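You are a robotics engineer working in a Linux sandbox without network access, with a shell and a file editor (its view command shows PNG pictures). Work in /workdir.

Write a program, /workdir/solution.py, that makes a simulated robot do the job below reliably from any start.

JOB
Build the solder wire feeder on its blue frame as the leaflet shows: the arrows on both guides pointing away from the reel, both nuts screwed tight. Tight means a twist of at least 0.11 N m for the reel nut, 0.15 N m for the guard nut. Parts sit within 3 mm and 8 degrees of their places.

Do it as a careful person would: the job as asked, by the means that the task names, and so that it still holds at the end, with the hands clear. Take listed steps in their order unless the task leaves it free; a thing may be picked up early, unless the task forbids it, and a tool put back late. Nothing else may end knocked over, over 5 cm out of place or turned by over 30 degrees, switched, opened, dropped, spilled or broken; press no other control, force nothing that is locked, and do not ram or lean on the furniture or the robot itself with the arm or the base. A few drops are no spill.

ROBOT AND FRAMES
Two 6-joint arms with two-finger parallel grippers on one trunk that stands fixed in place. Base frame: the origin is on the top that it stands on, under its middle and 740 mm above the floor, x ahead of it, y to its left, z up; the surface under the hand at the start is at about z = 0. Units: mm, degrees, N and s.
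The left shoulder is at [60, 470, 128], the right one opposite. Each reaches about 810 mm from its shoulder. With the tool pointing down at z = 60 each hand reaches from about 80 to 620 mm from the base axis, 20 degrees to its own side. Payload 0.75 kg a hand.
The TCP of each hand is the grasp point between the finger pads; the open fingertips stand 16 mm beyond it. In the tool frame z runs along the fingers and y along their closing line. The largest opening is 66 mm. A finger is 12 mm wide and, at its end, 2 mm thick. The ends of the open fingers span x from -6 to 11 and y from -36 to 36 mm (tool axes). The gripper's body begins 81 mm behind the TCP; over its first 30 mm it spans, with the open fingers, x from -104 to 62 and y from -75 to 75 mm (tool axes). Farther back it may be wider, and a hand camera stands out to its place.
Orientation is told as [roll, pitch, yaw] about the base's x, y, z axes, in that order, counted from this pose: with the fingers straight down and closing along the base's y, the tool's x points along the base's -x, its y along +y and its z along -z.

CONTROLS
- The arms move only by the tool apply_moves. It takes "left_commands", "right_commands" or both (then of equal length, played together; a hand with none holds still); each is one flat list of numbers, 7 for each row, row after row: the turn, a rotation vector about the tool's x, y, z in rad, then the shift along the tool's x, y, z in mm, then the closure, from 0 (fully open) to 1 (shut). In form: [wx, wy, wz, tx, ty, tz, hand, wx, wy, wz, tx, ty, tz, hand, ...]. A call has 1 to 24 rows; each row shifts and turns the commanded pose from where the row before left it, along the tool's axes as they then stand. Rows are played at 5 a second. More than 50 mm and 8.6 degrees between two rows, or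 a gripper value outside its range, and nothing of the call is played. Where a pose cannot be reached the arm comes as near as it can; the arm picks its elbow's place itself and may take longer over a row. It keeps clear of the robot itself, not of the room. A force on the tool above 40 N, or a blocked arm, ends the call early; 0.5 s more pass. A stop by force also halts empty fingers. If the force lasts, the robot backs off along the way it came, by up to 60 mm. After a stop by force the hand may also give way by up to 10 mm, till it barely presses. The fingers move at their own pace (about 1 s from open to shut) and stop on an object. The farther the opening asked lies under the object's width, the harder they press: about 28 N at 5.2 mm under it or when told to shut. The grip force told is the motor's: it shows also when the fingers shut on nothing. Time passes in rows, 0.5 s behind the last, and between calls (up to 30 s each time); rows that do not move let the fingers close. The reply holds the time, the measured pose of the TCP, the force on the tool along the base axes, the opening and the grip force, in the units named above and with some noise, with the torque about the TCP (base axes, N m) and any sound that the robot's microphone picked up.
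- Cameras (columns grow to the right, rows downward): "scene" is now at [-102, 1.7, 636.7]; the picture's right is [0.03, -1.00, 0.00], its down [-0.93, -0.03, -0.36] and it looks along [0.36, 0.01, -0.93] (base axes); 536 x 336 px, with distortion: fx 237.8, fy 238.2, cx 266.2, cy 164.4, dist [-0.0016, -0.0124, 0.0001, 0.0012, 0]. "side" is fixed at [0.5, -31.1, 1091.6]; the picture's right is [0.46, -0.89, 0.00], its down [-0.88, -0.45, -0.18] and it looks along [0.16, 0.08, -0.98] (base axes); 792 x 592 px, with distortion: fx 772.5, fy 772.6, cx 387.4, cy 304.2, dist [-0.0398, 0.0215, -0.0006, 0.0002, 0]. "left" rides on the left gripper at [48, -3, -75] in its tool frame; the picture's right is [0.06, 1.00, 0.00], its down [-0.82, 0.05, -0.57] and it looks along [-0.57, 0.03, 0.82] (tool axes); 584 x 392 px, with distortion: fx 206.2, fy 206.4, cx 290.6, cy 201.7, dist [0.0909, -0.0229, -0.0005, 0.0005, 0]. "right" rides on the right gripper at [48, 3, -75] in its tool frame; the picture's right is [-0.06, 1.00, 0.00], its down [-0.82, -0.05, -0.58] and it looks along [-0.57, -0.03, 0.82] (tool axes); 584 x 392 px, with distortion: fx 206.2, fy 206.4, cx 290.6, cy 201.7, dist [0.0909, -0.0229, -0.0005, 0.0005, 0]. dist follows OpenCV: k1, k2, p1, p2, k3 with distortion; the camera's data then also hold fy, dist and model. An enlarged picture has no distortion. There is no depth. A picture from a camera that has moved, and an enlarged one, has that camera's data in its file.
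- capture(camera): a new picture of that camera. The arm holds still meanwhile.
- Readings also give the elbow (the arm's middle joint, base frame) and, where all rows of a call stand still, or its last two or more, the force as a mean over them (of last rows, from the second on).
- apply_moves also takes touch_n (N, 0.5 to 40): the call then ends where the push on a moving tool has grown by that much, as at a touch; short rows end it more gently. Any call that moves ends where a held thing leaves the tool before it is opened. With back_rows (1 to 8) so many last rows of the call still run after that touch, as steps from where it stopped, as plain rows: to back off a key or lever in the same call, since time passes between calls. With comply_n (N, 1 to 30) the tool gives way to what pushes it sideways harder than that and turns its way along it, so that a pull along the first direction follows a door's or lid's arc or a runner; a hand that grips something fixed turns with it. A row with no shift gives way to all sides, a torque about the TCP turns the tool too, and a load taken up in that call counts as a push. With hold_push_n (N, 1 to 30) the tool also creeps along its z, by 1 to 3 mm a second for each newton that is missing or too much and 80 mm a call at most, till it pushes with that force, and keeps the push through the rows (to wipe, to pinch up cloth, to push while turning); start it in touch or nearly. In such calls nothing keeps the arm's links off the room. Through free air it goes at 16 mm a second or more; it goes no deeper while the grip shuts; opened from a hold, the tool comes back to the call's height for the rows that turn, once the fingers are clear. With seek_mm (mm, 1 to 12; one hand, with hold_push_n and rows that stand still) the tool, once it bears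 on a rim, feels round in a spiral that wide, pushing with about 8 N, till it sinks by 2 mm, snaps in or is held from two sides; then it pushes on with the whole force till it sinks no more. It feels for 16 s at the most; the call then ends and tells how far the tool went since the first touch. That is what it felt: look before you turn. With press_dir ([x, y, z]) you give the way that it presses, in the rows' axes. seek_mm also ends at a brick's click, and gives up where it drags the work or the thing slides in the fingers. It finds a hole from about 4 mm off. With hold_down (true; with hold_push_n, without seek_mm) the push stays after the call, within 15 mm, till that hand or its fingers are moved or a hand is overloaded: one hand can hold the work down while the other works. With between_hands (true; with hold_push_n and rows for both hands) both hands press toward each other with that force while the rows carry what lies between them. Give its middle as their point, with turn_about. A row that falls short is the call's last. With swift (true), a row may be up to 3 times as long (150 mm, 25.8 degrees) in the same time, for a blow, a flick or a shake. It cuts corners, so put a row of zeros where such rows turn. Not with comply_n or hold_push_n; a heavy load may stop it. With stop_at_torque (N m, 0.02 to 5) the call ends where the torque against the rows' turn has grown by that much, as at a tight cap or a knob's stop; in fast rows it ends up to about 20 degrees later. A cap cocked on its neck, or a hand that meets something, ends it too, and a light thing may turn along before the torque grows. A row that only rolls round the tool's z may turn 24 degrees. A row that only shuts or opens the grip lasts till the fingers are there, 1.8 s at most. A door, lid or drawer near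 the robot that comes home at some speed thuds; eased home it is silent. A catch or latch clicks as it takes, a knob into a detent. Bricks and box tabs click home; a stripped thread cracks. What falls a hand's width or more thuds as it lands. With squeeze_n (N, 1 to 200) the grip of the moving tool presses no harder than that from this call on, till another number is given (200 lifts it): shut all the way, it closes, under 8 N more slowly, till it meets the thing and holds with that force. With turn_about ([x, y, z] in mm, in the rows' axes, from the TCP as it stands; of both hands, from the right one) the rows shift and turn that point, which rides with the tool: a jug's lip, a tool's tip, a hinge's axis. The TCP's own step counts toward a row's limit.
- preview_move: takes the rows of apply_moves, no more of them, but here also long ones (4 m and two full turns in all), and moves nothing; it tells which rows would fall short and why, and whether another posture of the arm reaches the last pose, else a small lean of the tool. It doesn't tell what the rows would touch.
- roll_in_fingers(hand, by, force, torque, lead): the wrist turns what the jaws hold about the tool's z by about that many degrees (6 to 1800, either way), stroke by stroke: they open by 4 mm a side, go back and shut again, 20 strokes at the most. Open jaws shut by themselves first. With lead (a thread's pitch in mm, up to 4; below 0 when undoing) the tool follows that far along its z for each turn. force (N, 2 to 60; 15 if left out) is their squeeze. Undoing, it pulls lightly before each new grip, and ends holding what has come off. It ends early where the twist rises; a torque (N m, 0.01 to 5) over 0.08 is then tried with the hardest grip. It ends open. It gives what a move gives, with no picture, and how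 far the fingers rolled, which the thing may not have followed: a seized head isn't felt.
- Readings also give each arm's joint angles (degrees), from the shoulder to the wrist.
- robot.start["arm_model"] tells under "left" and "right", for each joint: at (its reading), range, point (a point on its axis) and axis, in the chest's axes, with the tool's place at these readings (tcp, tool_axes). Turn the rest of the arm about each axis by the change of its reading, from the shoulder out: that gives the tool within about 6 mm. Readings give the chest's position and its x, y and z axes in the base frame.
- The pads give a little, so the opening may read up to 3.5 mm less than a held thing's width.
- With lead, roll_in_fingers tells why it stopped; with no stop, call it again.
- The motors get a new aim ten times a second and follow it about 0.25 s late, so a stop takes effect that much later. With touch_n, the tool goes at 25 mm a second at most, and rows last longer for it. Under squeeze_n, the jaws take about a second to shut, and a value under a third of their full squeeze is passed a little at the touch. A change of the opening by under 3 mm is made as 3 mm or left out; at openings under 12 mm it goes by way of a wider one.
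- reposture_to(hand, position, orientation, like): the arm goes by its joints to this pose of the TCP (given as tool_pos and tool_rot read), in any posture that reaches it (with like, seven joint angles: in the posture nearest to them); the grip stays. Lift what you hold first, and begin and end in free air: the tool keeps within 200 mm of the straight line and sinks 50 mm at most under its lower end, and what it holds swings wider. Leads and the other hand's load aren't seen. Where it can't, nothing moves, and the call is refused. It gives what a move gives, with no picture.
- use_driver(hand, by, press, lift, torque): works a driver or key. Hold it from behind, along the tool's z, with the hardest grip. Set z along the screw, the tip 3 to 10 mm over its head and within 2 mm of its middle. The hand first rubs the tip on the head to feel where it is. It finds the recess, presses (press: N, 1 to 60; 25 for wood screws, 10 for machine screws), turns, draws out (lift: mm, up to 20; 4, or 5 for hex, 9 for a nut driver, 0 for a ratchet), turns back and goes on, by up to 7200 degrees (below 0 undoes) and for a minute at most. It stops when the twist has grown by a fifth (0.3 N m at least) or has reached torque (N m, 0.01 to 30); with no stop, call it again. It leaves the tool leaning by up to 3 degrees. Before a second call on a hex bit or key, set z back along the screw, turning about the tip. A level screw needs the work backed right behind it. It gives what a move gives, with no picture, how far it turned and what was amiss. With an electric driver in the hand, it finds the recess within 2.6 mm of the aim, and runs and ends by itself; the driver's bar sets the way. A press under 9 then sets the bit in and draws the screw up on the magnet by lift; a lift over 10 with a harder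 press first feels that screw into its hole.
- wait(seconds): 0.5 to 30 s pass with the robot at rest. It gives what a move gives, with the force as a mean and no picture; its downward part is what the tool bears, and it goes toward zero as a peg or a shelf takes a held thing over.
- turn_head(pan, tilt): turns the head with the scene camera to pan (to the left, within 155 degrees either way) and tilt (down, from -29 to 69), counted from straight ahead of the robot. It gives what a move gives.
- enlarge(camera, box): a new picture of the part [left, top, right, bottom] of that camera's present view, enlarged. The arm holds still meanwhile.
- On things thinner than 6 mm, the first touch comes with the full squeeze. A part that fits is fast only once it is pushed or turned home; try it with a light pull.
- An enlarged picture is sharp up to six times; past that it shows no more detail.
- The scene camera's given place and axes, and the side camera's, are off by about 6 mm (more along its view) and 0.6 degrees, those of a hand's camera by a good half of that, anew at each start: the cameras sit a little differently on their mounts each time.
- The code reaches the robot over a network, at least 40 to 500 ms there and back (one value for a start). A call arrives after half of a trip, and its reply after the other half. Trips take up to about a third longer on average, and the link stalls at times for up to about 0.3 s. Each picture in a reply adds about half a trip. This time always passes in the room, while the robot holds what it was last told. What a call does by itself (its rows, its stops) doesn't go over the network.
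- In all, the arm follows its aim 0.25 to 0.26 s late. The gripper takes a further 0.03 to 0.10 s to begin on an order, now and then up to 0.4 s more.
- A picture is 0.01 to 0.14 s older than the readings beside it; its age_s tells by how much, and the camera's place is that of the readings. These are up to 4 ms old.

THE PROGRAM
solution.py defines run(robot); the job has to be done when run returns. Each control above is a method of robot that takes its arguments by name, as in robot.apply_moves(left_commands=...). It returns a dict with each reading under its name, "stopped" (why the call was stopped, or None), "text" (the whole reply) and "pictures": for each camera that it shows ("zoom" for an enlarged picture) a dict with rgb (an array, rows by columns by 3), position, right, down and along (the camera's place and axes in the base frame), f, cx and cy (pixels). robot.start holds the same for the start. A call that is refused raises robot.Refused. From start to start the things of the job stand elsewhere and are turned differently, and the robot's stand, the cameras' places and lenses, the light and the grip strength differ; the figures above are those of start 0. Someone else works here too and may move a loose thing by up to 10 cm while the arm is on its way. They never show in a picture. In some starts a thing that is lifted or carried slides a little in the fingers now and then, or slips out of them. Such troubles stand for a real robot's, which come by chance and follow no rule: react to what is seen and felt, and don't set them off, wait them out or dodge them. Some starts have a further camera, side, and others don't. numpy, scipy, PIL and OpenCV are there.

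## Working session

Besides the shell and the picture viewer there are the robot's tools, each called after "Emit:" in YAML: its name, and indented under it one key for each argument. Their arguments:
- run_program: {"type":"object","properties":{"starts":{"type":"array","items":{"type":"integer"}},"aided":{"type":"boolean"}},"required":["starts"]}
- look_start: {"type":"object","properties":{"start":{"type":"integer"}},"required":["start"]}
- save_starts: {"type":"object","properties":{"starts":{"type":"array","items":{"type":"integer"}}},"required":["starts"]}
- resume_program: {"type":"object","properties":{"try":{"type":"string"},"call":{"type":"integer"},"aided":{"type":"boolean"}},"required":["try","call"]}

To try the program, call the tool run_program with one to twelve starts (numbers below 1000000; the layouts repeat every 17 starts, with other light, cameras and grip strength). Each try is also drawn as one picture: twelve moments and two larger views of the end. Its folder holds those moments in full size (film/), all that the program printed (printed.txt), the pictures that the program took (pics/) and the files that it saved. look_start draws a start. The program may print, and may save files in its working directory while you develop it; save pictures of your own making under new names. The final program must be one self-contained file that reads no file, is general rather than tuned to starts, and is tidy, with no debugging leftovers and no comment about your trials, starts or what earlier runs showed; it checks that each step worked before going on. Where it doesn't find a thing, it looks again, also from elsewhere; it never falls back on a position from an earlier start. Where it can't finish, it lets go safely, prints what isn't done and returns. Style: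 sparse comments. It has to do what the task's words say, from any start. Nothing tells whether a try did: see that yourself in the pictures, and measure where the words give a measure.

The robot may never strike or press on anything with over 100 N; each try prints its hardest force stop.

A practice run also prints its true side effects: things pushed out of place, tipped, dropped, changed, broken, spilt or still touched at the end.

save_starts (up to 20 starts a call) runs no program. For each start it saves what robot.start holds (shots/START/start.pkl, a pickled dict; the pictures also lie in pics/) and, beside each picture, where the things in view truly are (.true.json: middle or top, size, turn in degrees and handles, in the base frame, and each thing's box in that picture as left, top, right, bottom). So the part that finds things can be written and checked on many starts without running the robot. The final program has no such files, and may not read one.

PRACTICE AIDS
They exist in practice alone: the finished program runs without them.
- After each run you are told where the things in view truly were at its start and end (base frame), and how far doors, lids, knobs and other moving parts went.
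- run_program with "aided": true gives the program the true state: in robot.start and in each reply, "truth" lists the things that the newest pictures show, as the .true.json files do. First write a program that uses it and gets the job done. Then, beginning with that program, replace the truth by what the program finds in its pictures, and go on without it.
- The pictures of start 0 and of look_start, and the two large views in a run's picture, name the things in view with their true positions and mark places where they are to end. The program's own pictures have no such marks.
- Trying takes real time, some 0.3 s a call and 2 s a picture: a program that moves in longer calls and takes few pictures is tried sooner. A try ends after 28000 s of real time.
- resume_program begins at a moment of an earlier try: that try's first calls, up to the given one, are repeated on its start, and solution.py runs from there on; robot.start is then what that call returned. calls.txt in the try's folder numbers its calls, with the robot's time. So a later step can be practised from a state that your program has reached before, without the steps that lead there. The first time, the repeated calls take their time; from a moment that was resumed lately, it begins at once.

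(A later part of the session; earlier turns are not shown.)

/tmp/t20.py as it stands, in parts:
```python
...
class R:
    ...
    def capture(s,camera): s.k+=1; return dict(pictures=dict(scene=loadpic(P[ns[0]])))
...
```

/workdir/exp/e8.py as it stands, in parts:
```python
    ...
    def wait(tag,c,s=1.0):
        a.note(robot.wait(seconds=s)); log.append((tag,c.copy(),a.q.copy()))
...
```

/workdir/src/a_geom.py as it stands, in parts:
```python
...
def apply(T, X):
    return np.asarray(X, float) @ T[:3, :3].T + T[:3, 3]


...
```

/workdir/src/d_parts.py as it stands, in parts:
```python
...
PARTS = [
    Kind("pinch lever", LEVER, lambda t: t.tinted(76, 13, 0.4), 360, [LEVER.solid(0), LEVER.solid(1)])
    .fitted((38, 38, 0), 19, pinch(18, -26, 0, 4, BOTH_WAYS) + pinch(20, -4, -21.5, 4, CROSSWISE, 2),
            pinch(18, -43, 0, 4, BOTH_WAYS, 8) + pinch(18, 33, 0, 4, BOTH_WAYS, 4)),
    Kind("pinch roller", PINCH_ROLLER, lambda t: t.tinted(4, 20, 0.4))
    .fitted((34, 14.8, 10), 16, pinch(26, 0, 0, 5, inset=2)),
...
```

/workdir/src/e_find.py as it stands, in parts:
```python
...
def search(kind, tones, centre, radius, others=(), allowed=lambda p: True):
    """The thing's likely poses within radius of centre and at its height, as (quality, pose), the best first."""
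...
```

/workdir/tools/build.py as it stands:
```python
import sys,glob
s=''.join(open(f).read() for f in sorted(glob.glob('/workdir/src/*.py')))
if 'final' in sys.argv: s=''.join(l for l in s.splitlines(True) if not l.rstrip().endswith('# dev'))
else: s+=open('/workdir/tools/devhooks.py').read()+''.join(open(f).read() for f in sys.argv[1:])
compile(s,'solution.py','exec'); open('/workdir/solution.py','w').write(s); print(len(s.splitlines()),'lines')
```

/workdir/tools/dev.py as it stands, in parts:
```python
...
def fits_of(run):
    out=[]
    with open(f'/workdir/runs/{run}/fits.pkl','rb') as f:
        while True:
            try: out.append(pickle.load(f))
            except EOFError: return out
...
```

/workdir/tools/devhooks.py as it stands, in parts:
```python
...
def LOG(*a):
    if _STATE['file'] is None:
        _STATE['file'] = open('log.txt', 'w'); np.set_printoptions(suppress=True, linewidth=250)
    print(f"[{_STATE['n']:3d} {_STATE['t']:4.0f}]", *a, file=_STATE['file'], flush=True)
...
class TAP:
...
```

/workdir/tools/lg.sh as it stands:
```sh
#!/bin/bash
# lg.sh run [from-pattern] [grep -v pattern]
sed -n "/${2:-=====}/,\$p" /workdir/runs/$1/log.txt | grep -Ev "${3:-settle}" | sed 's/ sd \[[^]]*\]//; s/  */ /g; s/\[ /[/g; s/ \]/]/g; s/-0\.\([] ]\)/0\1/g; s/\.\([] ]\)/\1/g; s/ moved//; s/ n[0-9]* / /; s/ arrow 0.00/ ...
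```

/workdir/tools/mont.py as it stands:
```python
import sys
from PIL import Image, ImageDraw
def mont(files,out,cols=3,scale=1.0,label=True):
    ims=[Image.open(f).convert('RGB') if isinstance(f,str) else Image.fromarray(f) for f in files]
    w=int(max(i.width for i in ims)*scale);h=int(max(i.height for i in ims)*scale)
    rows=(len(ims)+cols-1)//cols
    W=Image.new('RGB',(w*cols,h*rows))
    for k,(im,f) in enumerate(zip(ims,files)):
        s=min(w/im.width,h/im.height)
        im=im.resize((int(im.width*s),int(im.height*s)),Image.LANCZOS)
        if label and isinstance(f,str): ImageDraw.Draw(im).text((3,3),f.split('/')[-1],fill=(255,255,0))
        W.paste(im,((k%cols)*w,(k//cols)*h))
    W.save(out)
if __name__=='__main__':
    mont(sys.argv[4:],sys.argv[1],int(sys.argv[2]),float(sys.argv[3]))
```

```bash
cd /workdir; W=150 tools/lg.sh 017_start0 '=====' 'settle|centre' | head -42; grep -h "STOP" runs/017_start*/log.txt | awk 'length>200' | cut -c1-330 | head -3
```

```text
[54 87] ===== pinch lever
[66 94] survey drive roller 1.04 [317 24 0] 22
[66 94] unseen []
[68 94] plan left g3 cost 16.9 q6 [39, -105] 
[70 110] spot [(1.09, array([-8., -4., -2]))]
[72 112] refine 0.56 [-0.4 -0.3 0.6 -0.3 -0.2 0.1] z -1.3
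[75 114] refine 0.53 [-0.1 0.1 0.4 -0.1 -0.1 0] z -1.0
[78 117] gripped gap 19.0 of 20, [0.9 0.6 3.6]
[80 118] held 0.53 [0.2 0.6 -0.1 0 -0.3 -0.4] gap 19.0
[81 123] STOP stopped in row 19 (left hand): the held thing left the tool; the commanded pose is now the measured one
[81 123] LOST [286 214 146] 0.0
[81 123] TROUBLE the pinch lever slipped out of the fingers
[93 128] survey drive roller 1.03 [316 24 0] 0
[93 128] unseen ['pinch lever']
[95 128] plan left g3 cost 20.7 q6 [41, -105] 
[97 144] spot []
[97 144] TROUBLE the pinch lever is not where it was
[109 147] unseen ['pinch lever']
[112 166] frame 0.47/0.35 [-0.4 0.1 0.7 0 -0.3 0]
[112 166] check pinch lever 0.08 [-0.4 0.2 3.7 -1 0.2 -0.8]
[115 170] frame 0.64/0.57 [0.1 -0.1 0.8 -0.4 0.2 0]
[115 170] check pinch lever 0.14 [-0.3 1.2 22.2 -4.1 -0.7 -0.2]
[118 175] frame 0.56/0.57 [-0.1 -0.1 -1.5 0.4 -0.1 0]
[118 175] check pinch lever 0.08 [-0.3 -0.3 4.5 1.4 0.9 0.2]
[121 182] spot []
[123 184] spot []
[125 187] spot []
[127 190] spot []
[129 192] spot [(0.75, array([-3., -13., -17]))]
[131 192] plan left g3 cost 16.0 q6 [-153, -105] 
[133 198] spot [(0.78, array([-1., 1., -11]))]
[135 201] refine 0.33 [-5.2 -0.6 1.1 -0.4 0.2 0] z -10.0
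[135 201] TROUBLE the pinch lever is not where it was
[148 210] survey drive roller 1.04 [317 24 0] 35
[148 210] unseen ['pinch lever']
[150 210] plan left g3 cost 15.9 q6 [-152, -105] 
[153 232] spot [(0.76, array([0., -0., -13]))]
[155 234] refine 0.32 [-3.2 -1.3 2.6 0.2 0.5 0] z -10.0
[155 234] TROUBLE the pinch lever is not where it was
[168 243] survey drive roller 1.04 [317 24 0] 8
[168 243] unseen ['pinch lever']
[170 243] plan left g3 cost 15.9 q6 [-152, -105] 
```

```bash
cd /workdir && W=130 tools/lg.sh 017_start14 '===== guard nut' 'settle|centre|survey|unseen|STOP' | head -150
```

```text
[356 356] ===== guard nut
[370 363] plan right g0 cost 8.0 q6 [-26, -51] 
[372 369] spot [(1.11, array([-3., 4., -3]))]
[374 370] refine 0.70 [-0.7 0.4 3.2 0 0.2 0] z 0.5
[377 373] refine 0.64 [-0.1 -0.6 0.7 0 0.1 0] z 1.2
[380 376] gripped gap 24.8 of 25.4, [-0.5 -1.8 1.9]
[382 377] held 0.65 [-1.7 -0.2 -0.5 0.1 -0.4 0] gap 24.8
[384 380] held 0.71 [0 0 -0.1 -0.1 0 0] gap 24.8
[385 380] frame 0.73/0.73 [0.6 0.3 -0.2 0.2 0 0.1]
[387 382] held 0.71 [0 0 0.1 0 0 0] gap 24.8
[388 382] frame 0.77/0.74 [-0.3 -0.3 -0.4 -0.3 -0.4 0]
[391 384] held 0.70 [0 0 0 0 0 0] gap 24.8
[392 384] frame 0.74/0.70 [-0.1 0.2 0 -0.1 -0.1 0]
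[400 391] in [1.1 0 4.4 0.1 -0.1 0] F [0.5 1 5.4]
[401 391] held 0.72 [-0.3 0 0.1 0 1 0] gap 24.6
[402 393] down [1.4 -0.2 4.1 -0.9 -0.5 -0.3] F [-0.5 1.7 8.5]
[403 393] held 0.71 [0 0 -0.3 -0.5 1.4 0] gap 24.4
[404 393] frame 0.71/0.62 [0 0.1 0.1 0.4 0.2 0]
[404 393] seat [0.9 -0.1 4.7 -0.4 0.4 -0.2]
[407 394] sweep [-152 158] -52
[408 397] stroke -52 158 Tz 0.09 F [1 4.1 -2.7] gap 24.3
[412 403] refine 0.55 [0.9 -0.1 0.2 0.3 -0.3 0] z 80.1
[412 403] nut [1.3 0.2 4.5 -4.1 1.9 39.5]
[414 405] gripped gap 25.2 of 25.4, [-0.4 6.6 0.5]
[415 410] stroke -152 157 Tz 0.11 F [-0.8 -1 -0.5] gap 24.9
[419 416] refine 0.57 [0.6 -1.2 -0.9 0.5 -0.3 0] z 79.3
[419 416] nut [3.5 2.3 3.8 -3.6 1.4 39.4]
[421 418] gripped gap 24.9 of 25.4, [-0.6 -4 -0.4]
[422 422] stroke -151 158 Tz 0.05 F [0.4 -5.9 0.5] gap 24.4
[426 427] refine 0.60 [0.6 -0.8 -0.7 0.3 -0.2 0] z 78.8
[426 427] nut [2.9 2.2 3.3 -2.7 1.3 39.1]
[428 429] gripped gap 25.1 of 25.4, [0.2 -5.2 1.2]
[429 434] stroke -150 158 Tz 0.07 F [-1.3 -4.7 -0.1] gap 24.4
[433 439] refine 0.63 [1.3 -0.4 -1.1 0.2 -0.2 0] z 77.6
[433 439] nut [3.3 2.7 2 -1.6 1.3 39.2]
[435 441] gripped gap 24.9 of 25.4, [0 -4.5 1.7]
[436 445] stroke -150 158 Tz 0.05 F [-0.9 -5.7 1] gap 24.9
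[440 450] refine 0.64 [0.8 -0.7 -0.4 0.1 -0.2 0] z 77.0
[440 450] nut [2.9 2.8 1.4 -0.7 1.4 40.4]
[441 451] gripped gap 24.9 of 25.4, [-0.6 2.8 1.5]
[442 455] stroke -152 158 Tz 0.08 F [1.3 4.3 0] gap 24.6
[446 460] refine 0.64 [1 -0.2 -0.6 0.1 -0.3 0] z 76.1
[446 460] nut [2.7 2.8 0.6 -0.8 2 40.2]
[448 462] gripped gap 24.4 of 25.4, [-0.2 0.5 1.9]
[449 468] stroke -150 157 Tz 0.09 F [0.1 -1.4 5.1] gap 24.4
[453 473] refine 0.66 [0.6 -1 0.2 0.1 -0.2 0] z 75.0
[453 473] nut [4.2 4.2 -0.5 0 1.6 41.1]
[454 475] gripped gap 24.8 of 25.4, [1 3.2 0.4]
[455 477] stroke -152 -28 Tz -0.22 F [0 0.7 -0.1] gap 24.4
[463 484] refine 0.62 [0.9 0.2 -0.7 0.1 -0.2 0] z 74.8
[463 484] nut [4.4 4.2 -0.8 -0.7 1.7 41.2]
[468 489] gripped gap 24.3 of 25.4, [0.3 -1.9 0.1]
[471 492] tighten -137 [0.28 0.2 0.12] gap 24.1
[472 493] tighten -129 [0.14] gap 23.6
[474 496] tighten -116 [0.25 0.2] gap 22.6
[474 496] tight 0.145 friction 0.080 strained 0
[482 501] refine 0.63 [5.2 -2.5 0.1 0.2 -0.3 0] z 75.1
[482 501] nut [4.6 4.1 -0.5 -1.2 1.5 40.3]
[487 506] gripped gap 24.6 of 25.4, [0.1 -5.1 -0.8]
[489 509] tighten -137 [0.25 0.18] gap 24.3
[490 510] tighten -130 [0.16] gap 24.1
[492 512] tighten -118 [0.27 0.18] gap 23.2
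[493 513] tighten -112 [0.2] gap 22.6
[493 513] tight 0.145 friction 0.080 strained 0
[498 517] refine 0.63 [5.5 -3.1 0 0.3 -0.3 0] z 75.1
[498 517] nut [4.6 4 -0.5 -1.4 1.9 40.3]
[503 521] gripped gap 24.6 of 25.4, [0.7 -2.9 0.3]
[505 524] tighten -137 [0.25 0.17] gap 24.3
[506 525] tighten -129 [0.13] gap 24.1
[507 527] tighten -115 [0.14] gap 22.9
[508 528] tighten -102 [0.1] gap 21.0
[508 528] tight 0.130 friction 0.080 strained 0
[516 534] refine 0.14 [-2.9 2.2 1.4 0 0 0] z 76.8
[516 534] TROUBLE the guard nut is not where it was
[518 534] frame 0.62/0.60 [2.4 3.2 0.4 0.1 0 1.9]
[518 534] check guard nut 0.68 [0.3 0.2 -0.9 0.1 1.1 0]
[520 534] plan right g0 cost 14.2 q6 [-37, -53] 
[523 542] refine 0.67 [1.8 -0.3 -0.2 0.1 0.1 0] z 74.6
[525 544] refine 0.61 [-0.4 0 0 0 0 0] z 74.6
[528 547] gripped gap 24.9 of 25.4, [0.4 -0.8 3.2]
[531 548] sweep [-77 153] -37
[532 549] stroke -37 -32 Tz -0.18 F [-0.7 -1 -1.3] gap 24.3
[536 552] refine 0.66 [1 0.5 0.8 0.1 -0.1 0] z 74.7
[536 552] nut [0.9 -0.9 -1.2 0 1 -36.5]
[537 553] gripped gap 24.9 of 25.4, [-0.4 1.4 0.4]
[538 555] tighten -62 [0.14] gap 24.4
[542 559] tighten -50 [0.32 0.19 0.2 0.11] gap 24.1
[546 562] tighten -43 [0.34 0.27 0.2 0.18] gap 24.4
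[550 566] tighten -39 [0.38 0.3 0.21 0.18] gap 24.4
[554 569] tighten -36 [0.36 0.23 0.23 0.17] gap 24.4
[558 573] tighten -32 [0.35 0.24 0.21 0.18] gap 24.8
[559 574] tighten -28 [0.11] gap 24.8
[563 578] tighten -13 [0.32 0.19 0.19 0.17] gap 23.8
[563 578] tight 0.197 friction 0.070 strained 37
[565 580] released z 99.7 F [0.8 -1.5 -0.8]
[568 580] frame 0.67/0.62 [0.7 -2.4 -0.1 0 0 -0.8]
[568 580] check guard nut 0.59 [0.3 -0.4 -1 0.6 -0.3 0]
[568 580] ===== cork brake disc
[582 586] plan left g0 cost 11.2 q6 [8, 51] 
[584 592] spot [(1.01, array([8., -7., 3]))]
[586 594] refine 0.61 [0.6 1.7 0.3 0 -0.5 0] z 2.9
[589 596] refine 0.58 [0.5 0.2 0.3 -0.1 -0.4 0] z 3.2
[592 600] gripped gap 41.2 of 42, [-0.2 -0.4 7.1]
[594 600] held 0.70 [0.2 -0.4 -0.1 0.2 -1 0] gap 41.2
[596 604] held 0.76 [0 0 0 0 -0.1 0] gap 41.2
[597 604] frame 0.66/0.58 [-0.8 3.9 1.9 0.2 -0.5 -0.3]
[599 605] held 0.77 [0 0 0 0 0 0] gap 41.2
[600 605] frame 0.65/0.62 [-0.3 0 1.9 -0.2 -1 0.2]
[603 607] held 0.77 [0 0 0.1 0 -0.2 0] gap 41.2
[604 607] frame 0.69/0.60 [-0.4 0 0 0.2 0.2 0.1]
[611 613] in [-0.3 0.3 49.1 -0.1 0.3 0.2] F [1.3 -3.6 0.5]
[612 613] held 0.78 [0 0 0 -0.1 -0.1 0] gap 41.2
[613 617] down [0.3 -0.6 0.5 -0.1 0 0.3] F [1 -2.3 11.4]
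[614 617] held 0.67 [-0.1 0 -0.2 -0.3 -2.9 0] gap 41.2
[615 617] frame 0.65/0.64 [-0.4 0 -0.4 -0.2 0.7 0]
[615 617] seat [0.3 -0.7 0.5 -0.3 -2.4 0.4]
[617 620] released z 52.6 F [-0.5 0.3 0.7]
[620 622] frame 0.62/0.54 [0.5 0.4 -0.4 -0.2 -0.2 0.1]
[620 622] check cork brake disc 0.70 [0.4 0.3 1.4 1.1 1.5 0]
[620 622] ===== wire reel
[634 628] plan left g0 cost 12.2 q6 [-22, 51] 
[636 635] spot [(1.04, array([6., -8., 2]))]
[638 636] refine 0.72 [-0.5 0.8 0.8 0 0 0] z 2.4
[640 638] refine 0.71 [-0.3 0.4 -0.2 0 0.1 0] z 2.2
[643 641] gripped gap 50.5 of 54, [-0.7 -0.5 5.1]
[646 643] held 0.72 [0.8 -0.4 -0.7 0 -0.3 0] gap 50.5
[648 646] held 0.72 [0 0 0 0 0.1 0] gap 50.5
[649 646] frame 0.71/0.60 [0.3 -0.6 1.5 0.8 -0.9 -0.2]
[651 647] held 0.70 [0 0 0 0 0 0] gap 50.5
[652 647] frame 0.70/0.59 [-0.2 0 0.4 0 -0.2 0]
[660 655] in [-0.6 -0.4 43.2 -0.1 0 0] F [0.5 -2.4 0.1]
[661 655] held 0.72 [0 0 0 0.1 0.4 0] gap 50.5
[662 658] down [-0.4 -1.1 0.4 -0.4 0 -0.5] F [0.4 -0.7 2]
[663 658] held 0.70 [0 0 0 0 -0.1 0] gap 50.4
[664 658] frame 0.67/0.61 [0 0.1 -0.7 -0.9 0.8 0]
[664 658] seat [-0.3 -0.8 0.6 -1.5 0.1 -0.4]
[666 660] released z 81.3 F [1 -0.5 -1.5]
[669 661] frame 0.70/0.60 [0.6 0.2 -0.1 0 0.1 0]
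[669 661] check wire reel 0.66 [0.1 -0.3 0.3 0 0 0]
[669 661] ===== reel nut
[683 668] plan left g0 cost 14.5 q6 [-4, 51] 
[685 673] spot [(1.13, array([8., -10., -3]))]
[687 674] refine 0.57 [-1.6 1.7 4.5 0.1 -0.3 0] z 1.4
[691 678] refine 0.56 [0.3 -0.1 0.3 -0.1 -0.2 0] z 1.8
[694 681] gripped gap 32.9 of 33.4, [-2 1.6 0.7]
[696 681] held 0.62 [1.4 -0.3 -0.6 0 -0.1 0] gap 32.9
[698 684] held 0.70 [0 0.1 0 0.1 0.2 0] gap 32.1
[699 684] frame 0.69/0.61 [0.2 0.3 1.5 -0.1 -0.2 -0.1]
[701 685] held 0.67 [0 0 0 -0.1 0.1 0] gap 32.1
[702 685] frame 0.69/0.63 [-0.6 -0.1 1.6 -0.7 -0.9 0.3]
```

```bash
cd /workdir && W=130 tools/lg.sh 017_start14 '===== reel nut' 'settle|centre|survey|unseen|STOP|refine|held|gripped' | tail -n +5 | head -40; python3 tools/mont.py /tmp/m.png 3 0.6 runs/017_start0/v080_held.jpg runs/017_start0/v129_spot.jpg runs/017_start0/v135_refine.jpg
```

```text
[702 685] frame 0.69/0.63 [-0.6 -0.1 1.6 -0.7 -0.9 0.3]
[705 686] frame 0.69/0.66 [-0.3 -0.1 -0.4 0.4 -0.1 0.1]
[708 690] in [-1 -0.9 8.3 -0.8 -0.2 0.1] F [-1.1 1.3 0.2]
[710 692] down [-0.4 -1 7.9 -0.8 -1.2 -0.1] F [0.3 -0.7 -0.4]
[712 692] frame 0.68/0.57 [-0.3 0 0.4 0.3 0 -0.1]
[712 692] seat [-0.5 -1.2 7.4 -0.1 -1.3 0]
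[715 693] sweep [-160 150] -50
[716 697] stroke -50 149 Tz 0.06 F [-0.4 1.9 -1.8] gap 32.2
[720 703] nut [3 -1.2 7.1 1.4 -0.4 -100.8]
[726 713] stroke -159 149 Tz 0.06 F [0.5 -0.3 1.2] gap 31.9
[730 719] nut [3.4 -1.5 5.7 2.4 -0.4 -100.7]
[736 727] stroke -159 150 Tz 0.06 F [-2.4 5.4 0.4] gap 31.9
[740 732] nut [3.4 -1.2 4.1 3.4 -0.2 -100.1]
[746 740] stroke -160 150 Tz 0.09 F [-2.6 7.4 -0.2] gap 32.1
[750 746] nut [3.4 -1.4 3.6 4.4 -0.6 -99.9]
[756 754] stroke -159 150 Tz 0.09 F [2.1 -1.8 2.1] gap 32.2
[760 760] nut [3.4 -1.1 2.5 5.4 -0.3 -99.5]
[766 770] stroke -159 150 Tz 0.08 F [-0.5 2.8 -0.5] gap 32.1
[770 776] nut [3.6 -1.6 1.5 6.3 0 -98.9]
[776 784] stroke -159 150 Tz 0.1 F [0.7 0.2 2.4] gap 32.1
[780 790] nut [3.6 -1.6 0.3 7.5 0.4 -98.7]
[786 797] stroke -159 21 Tz -0.19 F [-2.1 6.6 2] gap 30.4
[790 802] nut [3.2 1.6 0.1 7.7 3.6 -97.6]
[799 810] tighten -147 [0.3 0.26 0.23 0.25] gap 30.4
[799 810] tight 0.180 friction 0.080 strained 15
[801 812] released z 114.3 F [2.6 -4.7 -1.3]
[804 813] frame 0.69/0.61 [1.1 0.6 -1.2 -0.3 0.6 -0.4]
[804 813] check reel nut 0.60 [0.3 -1.8 -0.8 -2.2 1 0]
```

View /tmp/m.png

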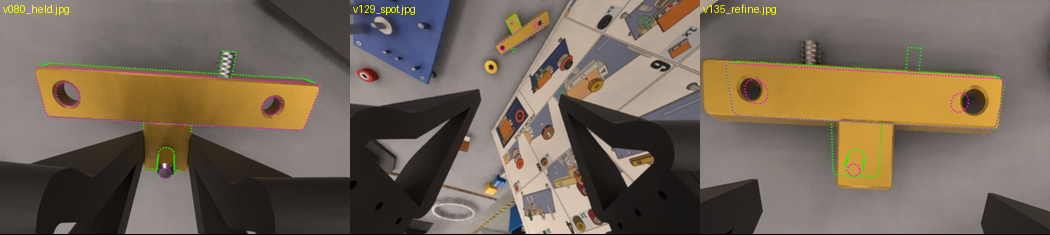

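```bash
cd /workdir && W=125 tools/lg.sh 017_start2 '=====' 'xxxx' | grep -B7 -A3 -m1 "TROUBLE"; W=125 tools/lg.sh 017_start2 '===== reel nut' 'settle|centre|survey|unseen|STOP|refine' | head -36
```

```text
[78 107] gripped gap 18.9 of 20, [1.3 -0.8 3.8]
[79 108] settle 1 [0 0.1 1.1 0.2 -0.4 0.4] F [-0.1 -0.9 -3] z 36.9
[80 108] held 0.69 [-0.4 -0.4 -0.6 0.5 1.3 0.3] gap 18.9
[82 111] settle 1 [-1 1.5 -2.8 -0.2 0.1 -0.4] F [0.6 0.2 1.1] z 62.6
[83 111] held 0.59 [0.3 -0.1 0.9 3.4 -18.8 1.5] gap 19.2
[84 114] settle 1 [2.1 -8.3 -21.1 1.4 -4.3 1.1] F [-11.9 -1.4 29.2] z 43.1
[85 115] STOP stopped in row 1 (left hand): the force on the tool passed its limit at 43 N (the readings are from after the s
[85 115] TROUBLE the left arm was stopped: stopped in row 1 (left hand): the force on the tool passed its limit at 43 N (the 
[87 119] settle 1 [-0.9 0.7 2 -0.4 0.6 0.2] F [0.3 0.8 1.1] z 56.0
[88 119] held 0.61 [-0.2 -0.1 0.3 -0.3 0.7 -0.1] gap 19.2
[89 120] settle 1 [1.5 -0.3 0.4 0.1 0 -0.1] F [1.4 -0.2 1.6] z 27.2
[782 806] ===== reel nut
[797 815] plan left g0 cost 13.5 q6 [7, -137] 
[799 821] spot [(1.14, array([-3., -3., -5]))]
[810 830] gripped gap 31.8 of 33.4, [0.4 -0.4 0.6]
[812 831] held 0.57 [1 -0.4 -0.2 0.2 -0.1 0] gap 31.8
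[815 838] held 0.71 [0.2 0 -0.3 -0.1 0.7 0] gap 31.8
[816 838] frame 0.70/0.64 [-0.2 0.4 1.8 0 -0.9 0.2]
[818 840] held 0.67 [0 0 0 0 0 0] gap 31.8
[819 840] frame 0.70/0.62 [-0.2 0 1.9 -0.1 -0.9 -0.1]
[821 841] held 0.66 [0 0 0 0 0.1 0] gap 31.8
[822 841] frame 0.67/0.61 [-0.3 -0.1 0 -0.1 -0.2 0.1]
[827 847] in [1.5 0.6 12.2 0.4 0.2 -0.3] F [-0.8 4.7 -1.6]
[828 847] held 0.61 [0 0 0 0 0 0] gap 31.8
[834 851] held 0.63 [0 0 -0.1 0 0 0] gap 31.8
[835 851] frame 0.66/0.60 [0.2 0.1 -0.1 -0.1 0 0]
[837 854] in [0.6 -0.4 12.5 0 0.1 0] F [-1.2 3.8 -0.8]
[838 854] held 0.61 [-0.2 0 0.2 0 -0.2 0] gap 31.8
[842 857] held 0.63 [0.1 0 -0.1 0 0.1 0] gap 31.8
[843 857] frame 0.66/0.59 [-0.1 0 0 0 0 0]
[848 862] in [0.3 -0.8 12.3 -0.2 -0.1 0] F [-0.1 3.7 -1.3]
[849 862] held 0.61 [-0.1 0 0.1 0 -0.2 0] gap 31.8
[852 864] held 0.65 [0.2 0 -0.2 0 0.2 0] gap 31.8
[853 864] frame 0.66/0.62 [-0.1 0.1 0 0 0.1 0]
[855 868] in [-0.4 1.2 12.3 0.1 0.3 -0.2] F [0.8 -1.1 1.7]
[856 868] held 0.61 [-0.2 0 0.2 0 -0.2 0] gap 31.8
[861 871] held 0.66 [0.1 0 -0.1 0 0.2 0] gap 31.8
[862 871] frame 0.65/0.59 [0 0.1 -0.2 0 0.1 0.1]
[868 878] in [-2.2 -2 7.4 -0.1 0.3 0.3] F [0.1 0.2 10.7]
[869 878] held 0.58 [-0.1 0 0 0 -0.5 0] gap 31.8
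[872 881] held 0.65 [0 0 0 -0.1 0.1 0] gap 31.8
[873 881] frame 0.67/0.59 [-0.8 1.5 0 0.1 0 -0.6]
[876 885] in [0.4 0.5 12.2 0 -0.1 -0.3] F [-1 2.7 -0.4]
[877 885] held 0.61 [-0.1 0 0.1 0 -0.1 0] gap 31.8
[878 886] TROUBLE the reel nut does not go on
[881 893] held 0.63 [-0.1 0 0 0.1 -0.4 0] gap 31.8
[883 896] put down [1.1 -0.3 -0.4 0 -0.1 0.1] [0.9 0.4 2.5]
```

```bash
cd /workdir && W=125 tools/lg.sh 017_start1 '===== drive' 'centre|survey|unseen|STOP|refine' | head -40; grep -h "gripped.*of 54" runs/017_start*/log.txt | cut -c1-50 | awk '{print $(NF-5),$(NF-4),$(NF-3)}' | sort | uniq -c | head; grep -h preview runs/017_start3/log.txt | cut -c1-330 | head -3
```

```text
[182 251] ===== drive roller
[196 258] plan left g2 cost 11.8 q6 [-46, -22] 
[198 276] spot [(0.97, array([0., 0., -6]))]
[199 278] settle 1 [-2.1 -0.8 -1.2 0 0 0.8] F [1.1 -1.1 1.4] z 62.1
[201 280] settle 1 [-1.7 -1.5 -0.8 -0.2 -0.1 0.1] F [-0.1 -1.4 1.8] z 36.5
[202 281] settle 2 [-0.4 -0.2 0.1 0 0 -0.3] F [2.8 -2.2 -1.6] z 35.6
[204 282] settle 1 [0.5 -0.3 -0.4 0.2 -0.1 -0.2] F [-0.6 -1.4 2.4] z 23.0
[206 285] gripped gap 24.6 of 26, [1.7 -0.1 6.3]
[207 286] settle 1 [0.6 -0.1 2 0 0.2 0.1] F [-1 -0.1 -3.5] z 36.1
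[208 286] held 0.67 [-0.4 0.2 -0.4 -0.2 0 0.7] gap 24.6
[210 288] held 0.64 [-0.1 0 0.2 0 -0.3 0.2] gap 24.6
[211 288] frame 0.65/0.60 [0.4 -0.1 0.4 -0.1 0 0]
[212 291] settle 1 [-1.3 0.9 -1.8 -0.1 -0.1 0] F [-1 -0.6 1.4] z 101.9
[213 291] held 0.70 [0.2 0 -0.3 0.1 0.4 0.1] gap 24.6
[214 291] frame 0.60/0.60 [-0.4 0 0.3 0 0.1 0]
[215 293] settle 1 [-0.4 1 0.3 0.1 0.3 0.1] F [0.2 -1.2 1.6] z 85.5
[216 293] held 0.72 [0 0 -0.1 -0.1 -0.1 0] gap 24.6
[217 293] frame 0.64/0.65 [-0.1 -0.1 -0.1 -0.1 0 0]
[218 295] settle 1 [-0.8 0.4 -0.2 0.2 0 -0.2] F [2.8 -4.1 -0.1] z 80.8
[219 296] settle 2 [0.5 0.2 1.8 0.1 0.2 -0.1] F [3.3 -5.9 -1.1] z 78.8
[220 298] in [1.2 0.3 13 0.4 -0.2 0] F [-0.7 0.6 2.5]
[221 298] held 0.74 [0 0 -0.2 -0.3 3.9 1] gap 24.6
[223 300] settle 1 [1.9 -2.2 2.4 0 -0.2 0.4] F [-1.2 1.8 -1.3] z 83.0
[224 302] settle 2 [0.5 -0.4 -2 -0.2 -0.1 0.3] F [-2.7 4.3 -2.2] z 87.5
[225 302] held 0.73 [0.1 0 -0.1 -0.1 0.3 0.3] gap 24.6
[226 302] frame 0.63/0.63 [0.2 0 0 0 0 0]
[227 304] settle 1 [-0.7 -0.2 -3.3 -0.3 -0.2 0.1] F [-0.4 -0.3 -0.4] z 83.8
[228 305] settle 2 [-0.4 -0.1 -1.7 -0.3 -0.2 0] F [0.1 -1.4 1.6] z 82.2
[229 307] in [1.3 1.3 13.4 0.6 -0.4 0] F [-0.8 -0.2 9]
[230 307] held 0.75 [0 0 -0.2 -0.2 2.9 0.9] gap 24.6
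[232 309] settle 1 [1.7 0 3.8 0 0.4 -0.1] F [2.8 -6.5 -1.2] z 81.4
[233 310] settle 2 [0.1 -1.2 1.3 0.5 0.2 0.1] F [0.2 0 -4] z 84.1
[234 310] held 0.73 [0.1 0 -0.1 0 1.1 0.2] gap 24.6
[235 310] frame 0.65/0.65 [0 0.1 0.1 0 0 0]
[236 312] settle 1 [-0.1 0.1 -0.6 -0.1 0.1 0] F [2.7 -7 -1.5] z 81.0
[237 314] in [0.9 2.1 14.3 0.7 -0.5 0.2] F [-0.1 -1.8 8.3]
[238 314] held 0.76 [0 0 0 0.1 0.7 0.4] gap 24.6
[240 317] settle 1 [0.6 0.7 1.7 -0.1 0.1 -0.5] F [-0.4 0.6 -4.1] z 83.6
[241 317] held 0.74 [0.1 0 -0.1 0.1 0.2 0.3] gap 24.4
[242 317] frame 0.65/0.63 [0.2 0 -0.1 -0.1 0 0]
      1 49.6 of 54,
      5 49.8 of 54,
      1 50.0 of 54,
      1 50.5 of 54,
      2 51.1 of 54,
      1 51.4 of 54,
      5 of 54, [
      1 of 54, [1.5
[195  220] preview right hand would fall short: row 8 (row 8: the arm would meet the robot's body; short by 22.0 mm and 0.0 degrees; no clear posture reaches the last pose from here; it does with the tool turned by [-15.0, -2.0, 0.0] degrees about the base axes)
[672  671] preview left hand would fall short: row 12 (row 12: the arm would meet the robot's body; short by 76.0 mm and 0.0 degrees; another posture of the arm reaches the last pose)
[673  671] preview left hand would fall short: row 14 (row 14: the arm would meet the robot's body; short by 79.0 mm and 0.0 degrees; no clear posture reaches the last pose from here)
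```

```bash
cd /workdir && cat > tools/held.py <<'E'
import re,sys,glob,numpy as np
for run in sys.argv[1:]:
  for d in sorted(glob.glob(f'/workdir/runs/{run}*')):
    kind=None;prev='';plan=''
    for l in open(d+'/log.txt'):
        if '=====' in l: kind=l.split('=====')[1].strip()
        if ' plan ' in l: plan=l.split('plan')[1].split('cost')[0].strip()
        m=re.search(r'held ([\d.]+) moved \[([^\]]*)\].*gap (.*)',l)
        if m:
            v=np.array(m[2].split(),float)
            if (abs(v[:3]).max()>2.5 or abs(v[3:]).max()>2.5) and prev not in('in','down'): print(d.split('/')[-1],l[:10],kind,plan,prev,m[1],v,m[3])
        if 'LOST' in l: print(d.split('/')[-1],l.strip(),kind,plan)
        w=re.sub(r'^\[.*?\]\s*','',l).split()
        if w and w[0] in('in','down','gripped','held'): prev=w[0]
E
python3 tools/held.py 009 010 011 012 015 017 | head -50; grep -h " plan " runs/017_start2/log.txt | head -3; python3 tools/mont.py /tmp/m.png 3 0.6 runs/017_start2/v080_held.jpg runs/017_start2/v083_held.jpg runs/017_start2/v088_held.jpg  runs/017_start2/v821_held.jpg runs/017_start2/v838_held.jpg runs/017_start1/v221_held.jpg
```

```text
015_start5 [176  206] drive roller right g0 gripped 0.47 [-1.7 -0.1  1.   0.1 -4.5 -0.1] 24.7
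015_start5 [198  233] drive roller left g1 gripped 0.52 [-1.6  0.4  2.3 -0.2 -4.7 -0.5] 24.6
015_start5 [314  336] outlet guide left g0 gripped 0.76 [ 0.2  0.3 -2.6 -0.1  0.1 -0.3] 29.3
017_start0 [ 81  123] LOST [286. 214. 146.] 0.0 pinch lever left g3
017_start1 [485  587] drive roller left g2 gripped 0.69 [-2.7  0.3 -2.1 -0.1 -0.3  0.6] 24.6
017_start1 [763  889] drive roller left g2 gripped 0.55 [-2.3  0.5  2.2 -0.3 -5.   0.2] 24.6
017_start2 [ 83  111] pinch lever left g15 held 0.59 [  0.3  -0.1   0.9   3.4 -18.8   1.5] 19.2
017_start2 [276  315] drive roller right g1 gripped 0.53 [-2.2 -0.   1.5 -0.5 -5.3 -0. ] 24.4
017_start2 [314  345] drive roller right g1 held 0.64 [ 1.5 -0.1 -1.8  0.2  3.5 -0.2] 24.4
017_start5 [ 83  118] pinch lever left g11 held 0.58 [-0.  -0.1  0.1 -1.3 -3.4 -0.1] 16.9
017_start5 [115  156] pinch lever left g3 held 0.66 [ 0.   0.1  0.3 -0.1 -4.4  0.2] 19.0
017_start5 [238  275] drive roller right g0 gripped 0.46 [-1.5 -0.   1.3  0.2 -4.6 -0. ] 24.7
017_start5 [273  314] drive roller left g1 gripped 0.53 [-2.7  0.6  1.5 -0.1 -5.1 -0.6] 24.5
017_start5 [591  620] roller guard left g0 gripped 0.68 [-1.5  0.2 -2.6  0.1 -0.3 -0. ] 17.4
[ 69   82] plan left g15 cost 25.9 q6 [19, 29] to [310. 394.]
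[107  128] plan left g3 cost 12.1 q6 [17, -23] 
[159  181] plan left g0 cost 16.1 q6 [55, -23] 
```

View /tmp/m.png

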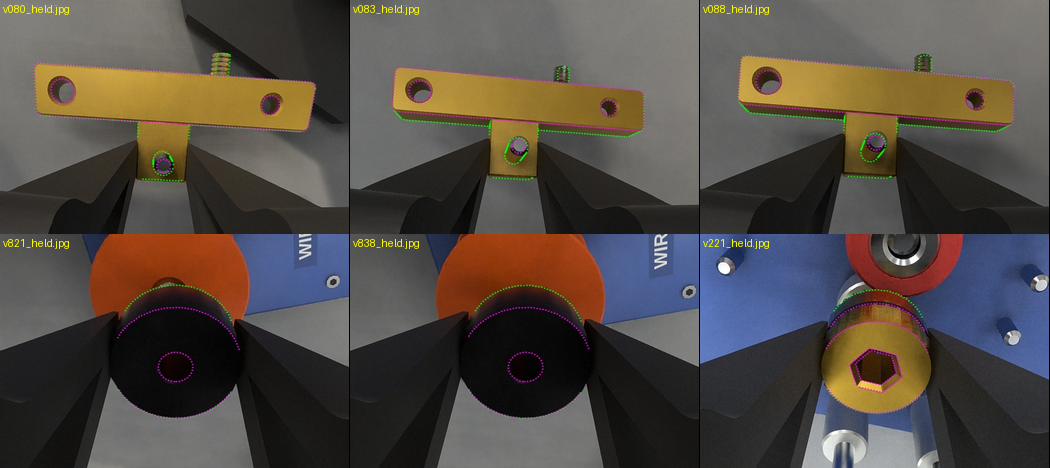

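```bash
cd /workdir && sed -i "s/if (abs(v\[:3\]).max()>2.5 or abs(v\[3:\]).max()>2.5) and prev not in('in','down')/if (abs(v[:3]).max()>1.2 or abs(v[3:]).max()>1.3) and prev not in('in','down','gripped')/" tools/held.py && python3 tools/held.py 009 010 011 012 015 017 | sed 's/  */ /g' | grep -v "start1 .*drive" | head -40; for r in runs/0{09,11,12,15,17}_*; do echo -n "$r: "; sed -n '/===== pinch lever/,/===== pinch roller/p' $r/log.txt | grep -oE "plan [a-z]+ g[0-9]+" | head -2 | tr '\n' ' '; echo; done
```

```text
015_start5 [ 92 121] pinch lever left g3 held 0.67 [-0. 0. 0.2 -0. -2. -0. ] 19.0
015_start5 [317 339] outlet guide left g0 held 0.75 [ 0.2 0.1 1.9 -0.4 0.3 -0.1] 29.3
017_start0 [ 81 123] LOST [286. 214. 146.] 0.0 pinch lever left g3
017_start14 [247 268] inlet guide left g1 held 0.70 [-0.1 0. 1.6 0.1 2.2 0.1] 29.2
017_start2 [ 83 111] pinch lever left g15 held 0.59 [ 0.3 -0.1 0.9 3.4 -18.8 1.5] 19.2
017_start2 [314 345] drive roller right g1 held 0.64 [ 1.5 -0.1 -1.8 0.2 3.5 -0.2] 24.4
017_start3 [ 83 116] pinch lever left g0 held 0.55 [-0.8 0.3 2. -0.1 -1.2 0.4] 16.9
017_start5 [ 83 118] pinch lever left g11 held 0.58 [-0. -0.1 0.1 -1.3 -3.4 -0.1] 16.9
017_start5 [115 156] pinch lever left g3 held 0.66 [ 0. 0.1 0.3 -0.1 -4.4 0.2] 19.0
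017_start5 [377 399] inlet guide left g0 held 0.82 [ 0.1 0. 1.5 -0.1 2.4 -0.2] 29.2
017_start5 [917 966] wire reel left g0 held 0.76 [-0.6 -0.6 -2.4 2.5 0.7 0. ] 50.5
runs/009_start11: 
runs/009_start14: 
runs/009_start2: 
runs/011_start11: 
runs/011_start14: 
runs/012_start11: 
runs/012_start14: 
runs/015_start14: plan left g2 
runs/015_start2: plan left g15 plan left g3 
runs/015_start5: plan left g11 plan left g3 
runs/017_start0: plan left g3 plan left g3 
runs/017_start1: plan left g2 
runs/017_start14: plan left g2 
runs/017_start2: plan left g15 plan left g3 
runs/017_start3: plan left g0 plan right g2 
runs/017_start5: plan left g11 plan left g3 
```

```bash
cd /workdir && cat > exp/slip1.py <<'E'

def run(robot):
    robot = TAP(robot)
    H = "left"
    def truth(tag, r):
        c = robot.capture(camera=H)
        LOG(tag, r[H + "_tool_pos"], r[H + "_finger_gap"], r[H + "_finger_force"], r[H + "_contact_force"], (r["stopped"] or "")[:60], [(t["centre"], t["yaw"], t["tilt"]) for t in c["truth"] if t["name"] == "pinch lever"])
    for k in range(3):
        truth("wait", robot.wait(seconds=3))
    truth("up", robot.apply_moves(left_commands=[0, 0, 0, 0, 0, -36, 1.0] * 3))
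    for k in range(6):
        truth("side", robot.apply_moves(left_commands=[0, 0, 0, 0, 45 * (-1) ** k, 0, 1.0] * 2))
    for k in range(4):
        truth("turn", robot.apply_moves(left_commands=[0, 0, 0.13 * (-1) ** k, 0, 0, 0, 1.0] * 8))
    for k in range(4):
        truth("fwd", robot.apply_moves(left_commands=[0, 0, 0, 45 * (-1) ** k, 0, 0, 1.0] * 2))
E
python3 tools/build.py exp/slip1.py
```

```text
1634 lines
```

Emit:
resume_program:
  try: "017_start0"
  call: 80
  aided: true

```text
start 0: the program ran to its end; ended at 155 s after 36 calls; force stops 0; side effects: wf lever is still touched; picture: runs/018_start0/film.png
truly, at the start (base frame, mm): feeder frame middle [161.0, 27.0, 46.0], turned -93.0 degrees; cork brake disc middle [319.0, 338.0, 6.0], turned 90.0 degrees; wire reel middle [107.0, 189.0, 18.0], turned 138.0 degrees; pinch lever middle [212.0, 419.0, 13.0], turned 114.0 degrees; drive roller middle [306.0, 23.0, 8.0], turned -45.0 degrees; pinch roller middle [98.0, -141.0, 8.0], turned 74.0 degrees; inlet guide middle [8.0, 132.0, 14.0], turned 153.0 degrees; outlet guide middle [219.0, -160.0, 14.0], turned -83.0 degrees; roller guard middle [307.0, -246.0, 7.0], turned -171.0 degrees; reel nut middle [187.0, 242.0, 10.0], turned 171.0 degrees; guard nut middle [42.0, -161.0, 10.0], turned -105.0 degrees; leaflet middle [473.0, 64.0, 133.0], turned -89.0 degrees; terminal block middle [519.0, -298.0, 13.0], turned -95.0 degrees; terminal block middle [522.0, -371.0, 13.0], turned -85.0 degrees; terminal block middle [517.0, -439.0, 13.0], turned -91.0 degrees
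truly, at the end (base frame, mm): feeder frame middle [161.0, 27.0, 46.0], turned -93.0 degrees; cork brake disc middle [319.0, 338.0, 6.0], turned 90.0 degrees; wire reel middle [107.0, 189.0, 18.0], turned 138.0 degrees; pinch lever middle [210.0, 415.0, 143.0], turned 113.0 degrees; drive roller middle [306.0, 23.0, 8.0], turned -45.0 degrees; pinch roller middle [98.0, -141.0, 8.0], turned 74.0 degrees; inlet guide middle [8.0, 132.0, 14.0], turned 153.0 degrees; outlet guide middle [219.0, -160.0, 14.0], turned -83.0 degrees; roller guard middle [307.0, -246.0, 7.0], turned -171.0 degrees; reel nut middle [187.0, 242.0, 10.0], turned 171.0 degrees; guard nut middle [42.0, -161.0, 10.0], turned -105.0 degrees; corner bracket middle [468.0, 504.0, 22.0], turned -92.0 degrees; corner bracket middle [467.0, 558.0, 22.0], turned -89.0 degrees; spare bracket bin middle [490.0, 560.0, 35.0], turned -88.0 degrees; corner bracket middle [513.0, 510.0, 22.0], turned -85.0 degrees; corner bracket middle [467.0, 610.0, 22.0], turned -93.0 degrees
```

```bash
cd /workdir && cut -c1-200 runs/018_start0/log.txt | sed "s/\.0\b//g; s/, /,/g; s/  */ /g"
```

```text
[ 2 122] wait [230.7,422.8,41.4] 19 28.2 [0.3,0.3,-2.9] [([212,419,35],114,1)]
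[ 4 126] wait [231.2,422.6,41.9] 19 28.3 [0.6,-1,-3] [([213,419,35],114,1)]
[ 6 130] wait [231.7,422.4,42.2] 19 27.4 [0,-1.2,-2.3] [([213,419,36],114,1)]
[ 8 131] up [228.9,417.3,144.5] 19 28.1 [0.4,1.6,-2.9] [([210,412,139],113,0)]
[ 10 133] side [197.6,499.7,153.5] 19 27.9 [2.7,0.8,1] [([182,493,146],113,3)]
[ 12 134] side [225.9,421.6,150.7] 19 27.9 [-2.4,1,-2.8] [([208,417,144],113,1)]
[ 14 135] side [194.9,498.4,154.9] 19 27.8 [2.7,0.8,0.3] [([179,492,147],113,3)]
[ 16 137] side [222,421.7,149.8] 19 28.2 [-1.9,0.7,-2.6] [([205,416,143],113,1)]
[ 18 138] side [196.8,502.1,153.2] 19 28 [3,1.2,0.6] [([181,495,145],113,3)]
[ 20 139] side [229.6,421.1,147.3] 19 27.6 [-2.8,0.6,-2.2] [([212,416,140],113,1)]
[ 22 142] turn [228.2,419.2,148.3] 19 27.8 [1.5,-0.1,-2.7] [([216,430,142],54,0)]
[ 24 144] turn [228.9,419.5,149.5] 19 28.3 [0.1,0.5,-2.2] [([210,415,142],113,1)]
[ 26 147] turn [229.1,419.1,149.8] 19 28 [-0.2,-0.9,-2.2] [([217,430,143],54,0)]
[ 28 149] turn [229.6,418.3,150.1] 19 28.1 [1.3,-0.7,-0.4] [([211,414,142],113,3)]
[ 30 150] fwd [149.9,383,150.3] 19 27.6 [1.2,-1,1.1] [([129,381,142],113,3)]
[ 32 152] fwd [227,416.5,149.3] 19 28.1 [-1.6,1.2,-2.4] [([209,412,140],113,6)]
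[ 34 153] fwd [154.2,382.5,149.7] 19 27.9 [0.9,-1.3,1.4] [([133,380,140],113,6)]
[ 36 155] fwd [228.1,420,151.5] 19 27.7 [-2.9,0.4,-2.5] [([210,415,143],113,6)]
```

```bash
cd /workdir && cat > tools/bias.py <<'E'
exec(open('/workdir/tools/dev.py').read())
import re
K={k.name:k for k in PARTS}
def seats(runs):
    out={}
    for d in sorted(sum([glob.glob(f'/workdir/runs/{r}*') for r in runs],[])):
        run=d.split('/')[-1]
        try: F=fits_of(run)
        except Exception: continue
        ns=[int(l[1:].split()[0]) for l in open(d+'/log.txt') if re.search(r'\] seat \[',l)]
        for n in ns:
            fr=[r for r in F if r['n']==n and r['tag']=='frame']; he=[r for r in F if r['n']==n-1 and r['tag']=='held']
            if fr and he and he[0].get('kind'): out.setdefault(he[0]['kind'],[]).append((run,he[0],fr[0]))
    return out
if __name__=='__main__':
  for name,recs in seats(sys.argv[1:]).items():
    k=K[name]; M=[]
    for run,he,fr in recs:
        seat=fr['T'][0]@k.seat; P=he['T'][0]; R=he['tool'][:3,:3]
        ref=k.middle if k.period>60 else np.zeros(3)
        d=apply(P,ref)-apply(seat,ref)
        M.append(np.r_[R.T@d*[1,1,-1], (seat[:3,:3].T@d)[:2], R.T@np.degrees(np.cross(seat[:3,2],P[:3,2]))][:7])
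    M=np.array(M)
    print(f'{name:16s} n{len(M)} tool xy,up',np.median(M[:,:3],0).round(1),M[:,:3].std(0).round(1),'seat xy',np.median(M[:,3:5],0).round(1),M[:,3:5].std(0).round(1),'tilt',np.median(M[:,5:],0).round(1),M[:,5:].std(0).round(1))
    if 'v' in os.environ.get('V',''): print(M.round(1))
E
python3 tools/bias.py 015 017; W=110 tools/lg.sh 017_start1 '===== drive' 'xxx' | grep -E "\] (in|down|seat) " | head -44 | awk '{$1="";$2=""; print}' | cut -c1-48 | paste - - 
```

```text
pinch lever      n7 tool xy,up [ 0.2  0.3 -0.8] [0.2 0.3 0.8] seat xy [ 0.3 -0.2] [0.1 0.2] tilt [0.  0.1] [0.3 0.6]
pinch roller     n6 tool xy,up [ 0.2 -0.   0.2] [0.5 0.4 0. ] seat xy [-0.2  0.3] [0.4 0.4] tilt [0.1 0.1] [0.2 0.3]
drive roller     n18 tool xy,up [-0.9  0.3 -1.1] [1.1 1.3 5.2] seat xy [ 0.2 -0.9] [1.5 1.3] tilt [ 0.  -0.5] [0.9 6.7]
inlet guide      n6 tool xy,up [ 0.2 -0.1  0.8] [0.2 0.2 0.1] seat xy [ 0.1 -0.1] [0.3 0.2] tilt [ 0.  -0.1] [0.2 0.2]
outlet guide     n6 tool xy,up [0.1 0.4 0.1] [0.2 0.5 0.3] seat xy [0.  0.5] [0.2 0.2] tilt [0.1 0. ] [0.2 0.3]
roller guard     n6 tool xy,up [-0.1 -0.1 -0.1] [0.1 0.2 0.5] seat xy [ 0. -0.] [0.2 0.2] tilt [-0.3  0.1] [0.6 0.4]
guard nut        n6 tool xy,up [-0.9  0.2  4.9] [0.2 0.2 0.3] seat xy [ 0.7 -0.5] [0.1 0.1] tilt [-0.1  0.6] [0.5 0.2]
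cork brake disc  n6 tool xy,up [-0.2 -0.3  0.8] [0.3 0.3 0.3] seat xy [-0.1  0.3] [0.4 0.2] tilt [ 0.3 -2.3] [0.2 0.2]
wire reel        n4 tool xy,up [-0.   0.2  0.2] [0.3 0.3 0.1] seat xy [ 0.  -0.1] [0.3 0.3] tilt [ 0.1 -0.1] [0.6 0.1]
reel nut         n2 tool xy,up [ 0.5 -1.6  7. ] [0.2 0.6 0.2] seat xy [1.  1.3] [0.2 0.7] tilt [-0.4 -0.8] [0.4 0.4]
  in [1.2 0.3 13 0.4 -0.2 0] F [-0.7 0.6 2.5]	  in [1.3 1.3 13.4 0.6 -0.4 0] F [-0.8 -0.2 9]
  in [0.9 2.1 14.3 0.7 -0.5 0.2] F [-0.1 -1.8 8.	  in [1.7 1.4 14.5 0.5 -0.4 -0.2] F [-0.4 0.3 6.
  in [0.9 1.6 14.7 1 -0.4 0.1] F [-2.2 1.1 6.1]	  in [-0.5 -0.2 14.7 -0.1 -0.2 0.2] F [-0.9 2 1.
  in [2.2 0.1 9.3 0.1 -0.4 -0.2] F [-1.3 -2.2 1.	  down [2.3 0.3 -1.5 0.5 -0.3 -0.3] F [-0.4 -0.5
  seat [2.6 0.7 -1.7 0.5 -0.2 -0.6]	  in [0.4 2.1 14.1 0.8 -0.5 0.1] F [0.9 -2 1.8]
  in [1.1 1.1 13.4 0.3 -0.5 0.2] F [-0.1 -0.9 8.	  in [1 1 14.3 0.7 -0.4 0.1] F [-0.4 -1.2 5.8]
  in [2.4 0.5 8.8 0.2 -0.3 -0.2] F [1.5 -2.3 2.4	  down [2.7 0.8 -1.5 0.3 -0.4 -0.2] F [0.1 -1.9 
  seat [2.6 0.9 -1.7 0 -0.2 -0.3]	  in [1.9 1.6 14.1 0.7 -0.5 0.3] F [-1 -1.2 8.9]
  in [1.6 0.6 13.8 0.4 -0.3 0.3] F [-2.4 -0.8 7]	  in [1.2 0.8 14.2 0.5 -0.4 0.2] F [-0.2 -2.5 7.
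  in [0.4 0.3 14.4 0.3 -0.4 0] F [-0.8 -0.6 8.4]	  in [1.2 2.3 14.1 0.7 -0.3 0.1] F [1.7 -1.9 7.2
  in [1.9 0.9 14.3 0.7 -0.6 0.1] F [-1.4 0 6.5]	  in [2 0.9 12.9 0.7 -0.7 0] F [-0.4 -2 10.8]
  in [2.9 0.7 12.2 0.5 -0.4 0] F [0.7 -2.6 6.8]	  in [0.7 1.4 13.9 0.3 -0.1 0.2] F [-0.6 -0.4 9.
  in [0.8 0.5 14.4 0.4 -0.6 0] F [-0.5 0.6 5.7]	  in [0.8 0.7 14.4 0.3 -0.4 0] F [-0.3 1 7]
  in [0.8 0.9 13.8 0.4 -0.4 0] F [-2.6 0.9 9.6]	  in [1.4 1.8 14.9 0.6 -0.5 0] F [-0.7 -0.7 5.9]
  in [3.5 1.2 11.1 0.7 -0.3 -0.2] F [1.6 -4 9]	  in [1.8 0.8 14.5 0.8 -0.7 0.1] F [-0.8 0.3 8.2
  in [1.9 0.8 10.8 0.2 -0.4 0] F [0.2 -1.5 2.1]	  down [2.4 1 -1 0.2 -0.4 0] F [-1.4 1.3 9.3]
  seat [2.3 1.1 -1 0.2 -0.5 -0.1]	  in [0.7 1.5 15 0.5 -0.2 0.2] F [-0.5 1.2 3.1]
  in [2.1 0.3 10 0.2 -0.1 -0.1] F [0.3 -2.1 1.9]	  down [2.6 0.9 -0.8 0.3 -0.3 -0.4] F [-1.8 -0.4
  seat [2.5 1.2 -0.8 0.3 -0.4 -0.4]	  in [1.3 1.2 12.6 0.6 -0.5 0.1] F [-0.1 -1.2 3.
  down [2.4 0.7 -0.8 0.5 -0.5 -0.1] F [0.1 -0.1 	  seat [2.5 0.9 -0.8 0.5 -0.5 -0.2]
  in [1.9 0.6 13.2 0.5 -0.3 -0.3] F [1.1 -2.5 7.	  in [1.5 1.6 14 0.7 -0.7 -0.1] F [0.2 -2.7 6.9]
  in [1.3 1.8 14.2 0.6 -0.2 -0.3] F [-1.2 -1.7 8	  in [1.6 1.1 14.3 0.8 -0.5 -0.2] F [-0.2 -0.8 8
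```

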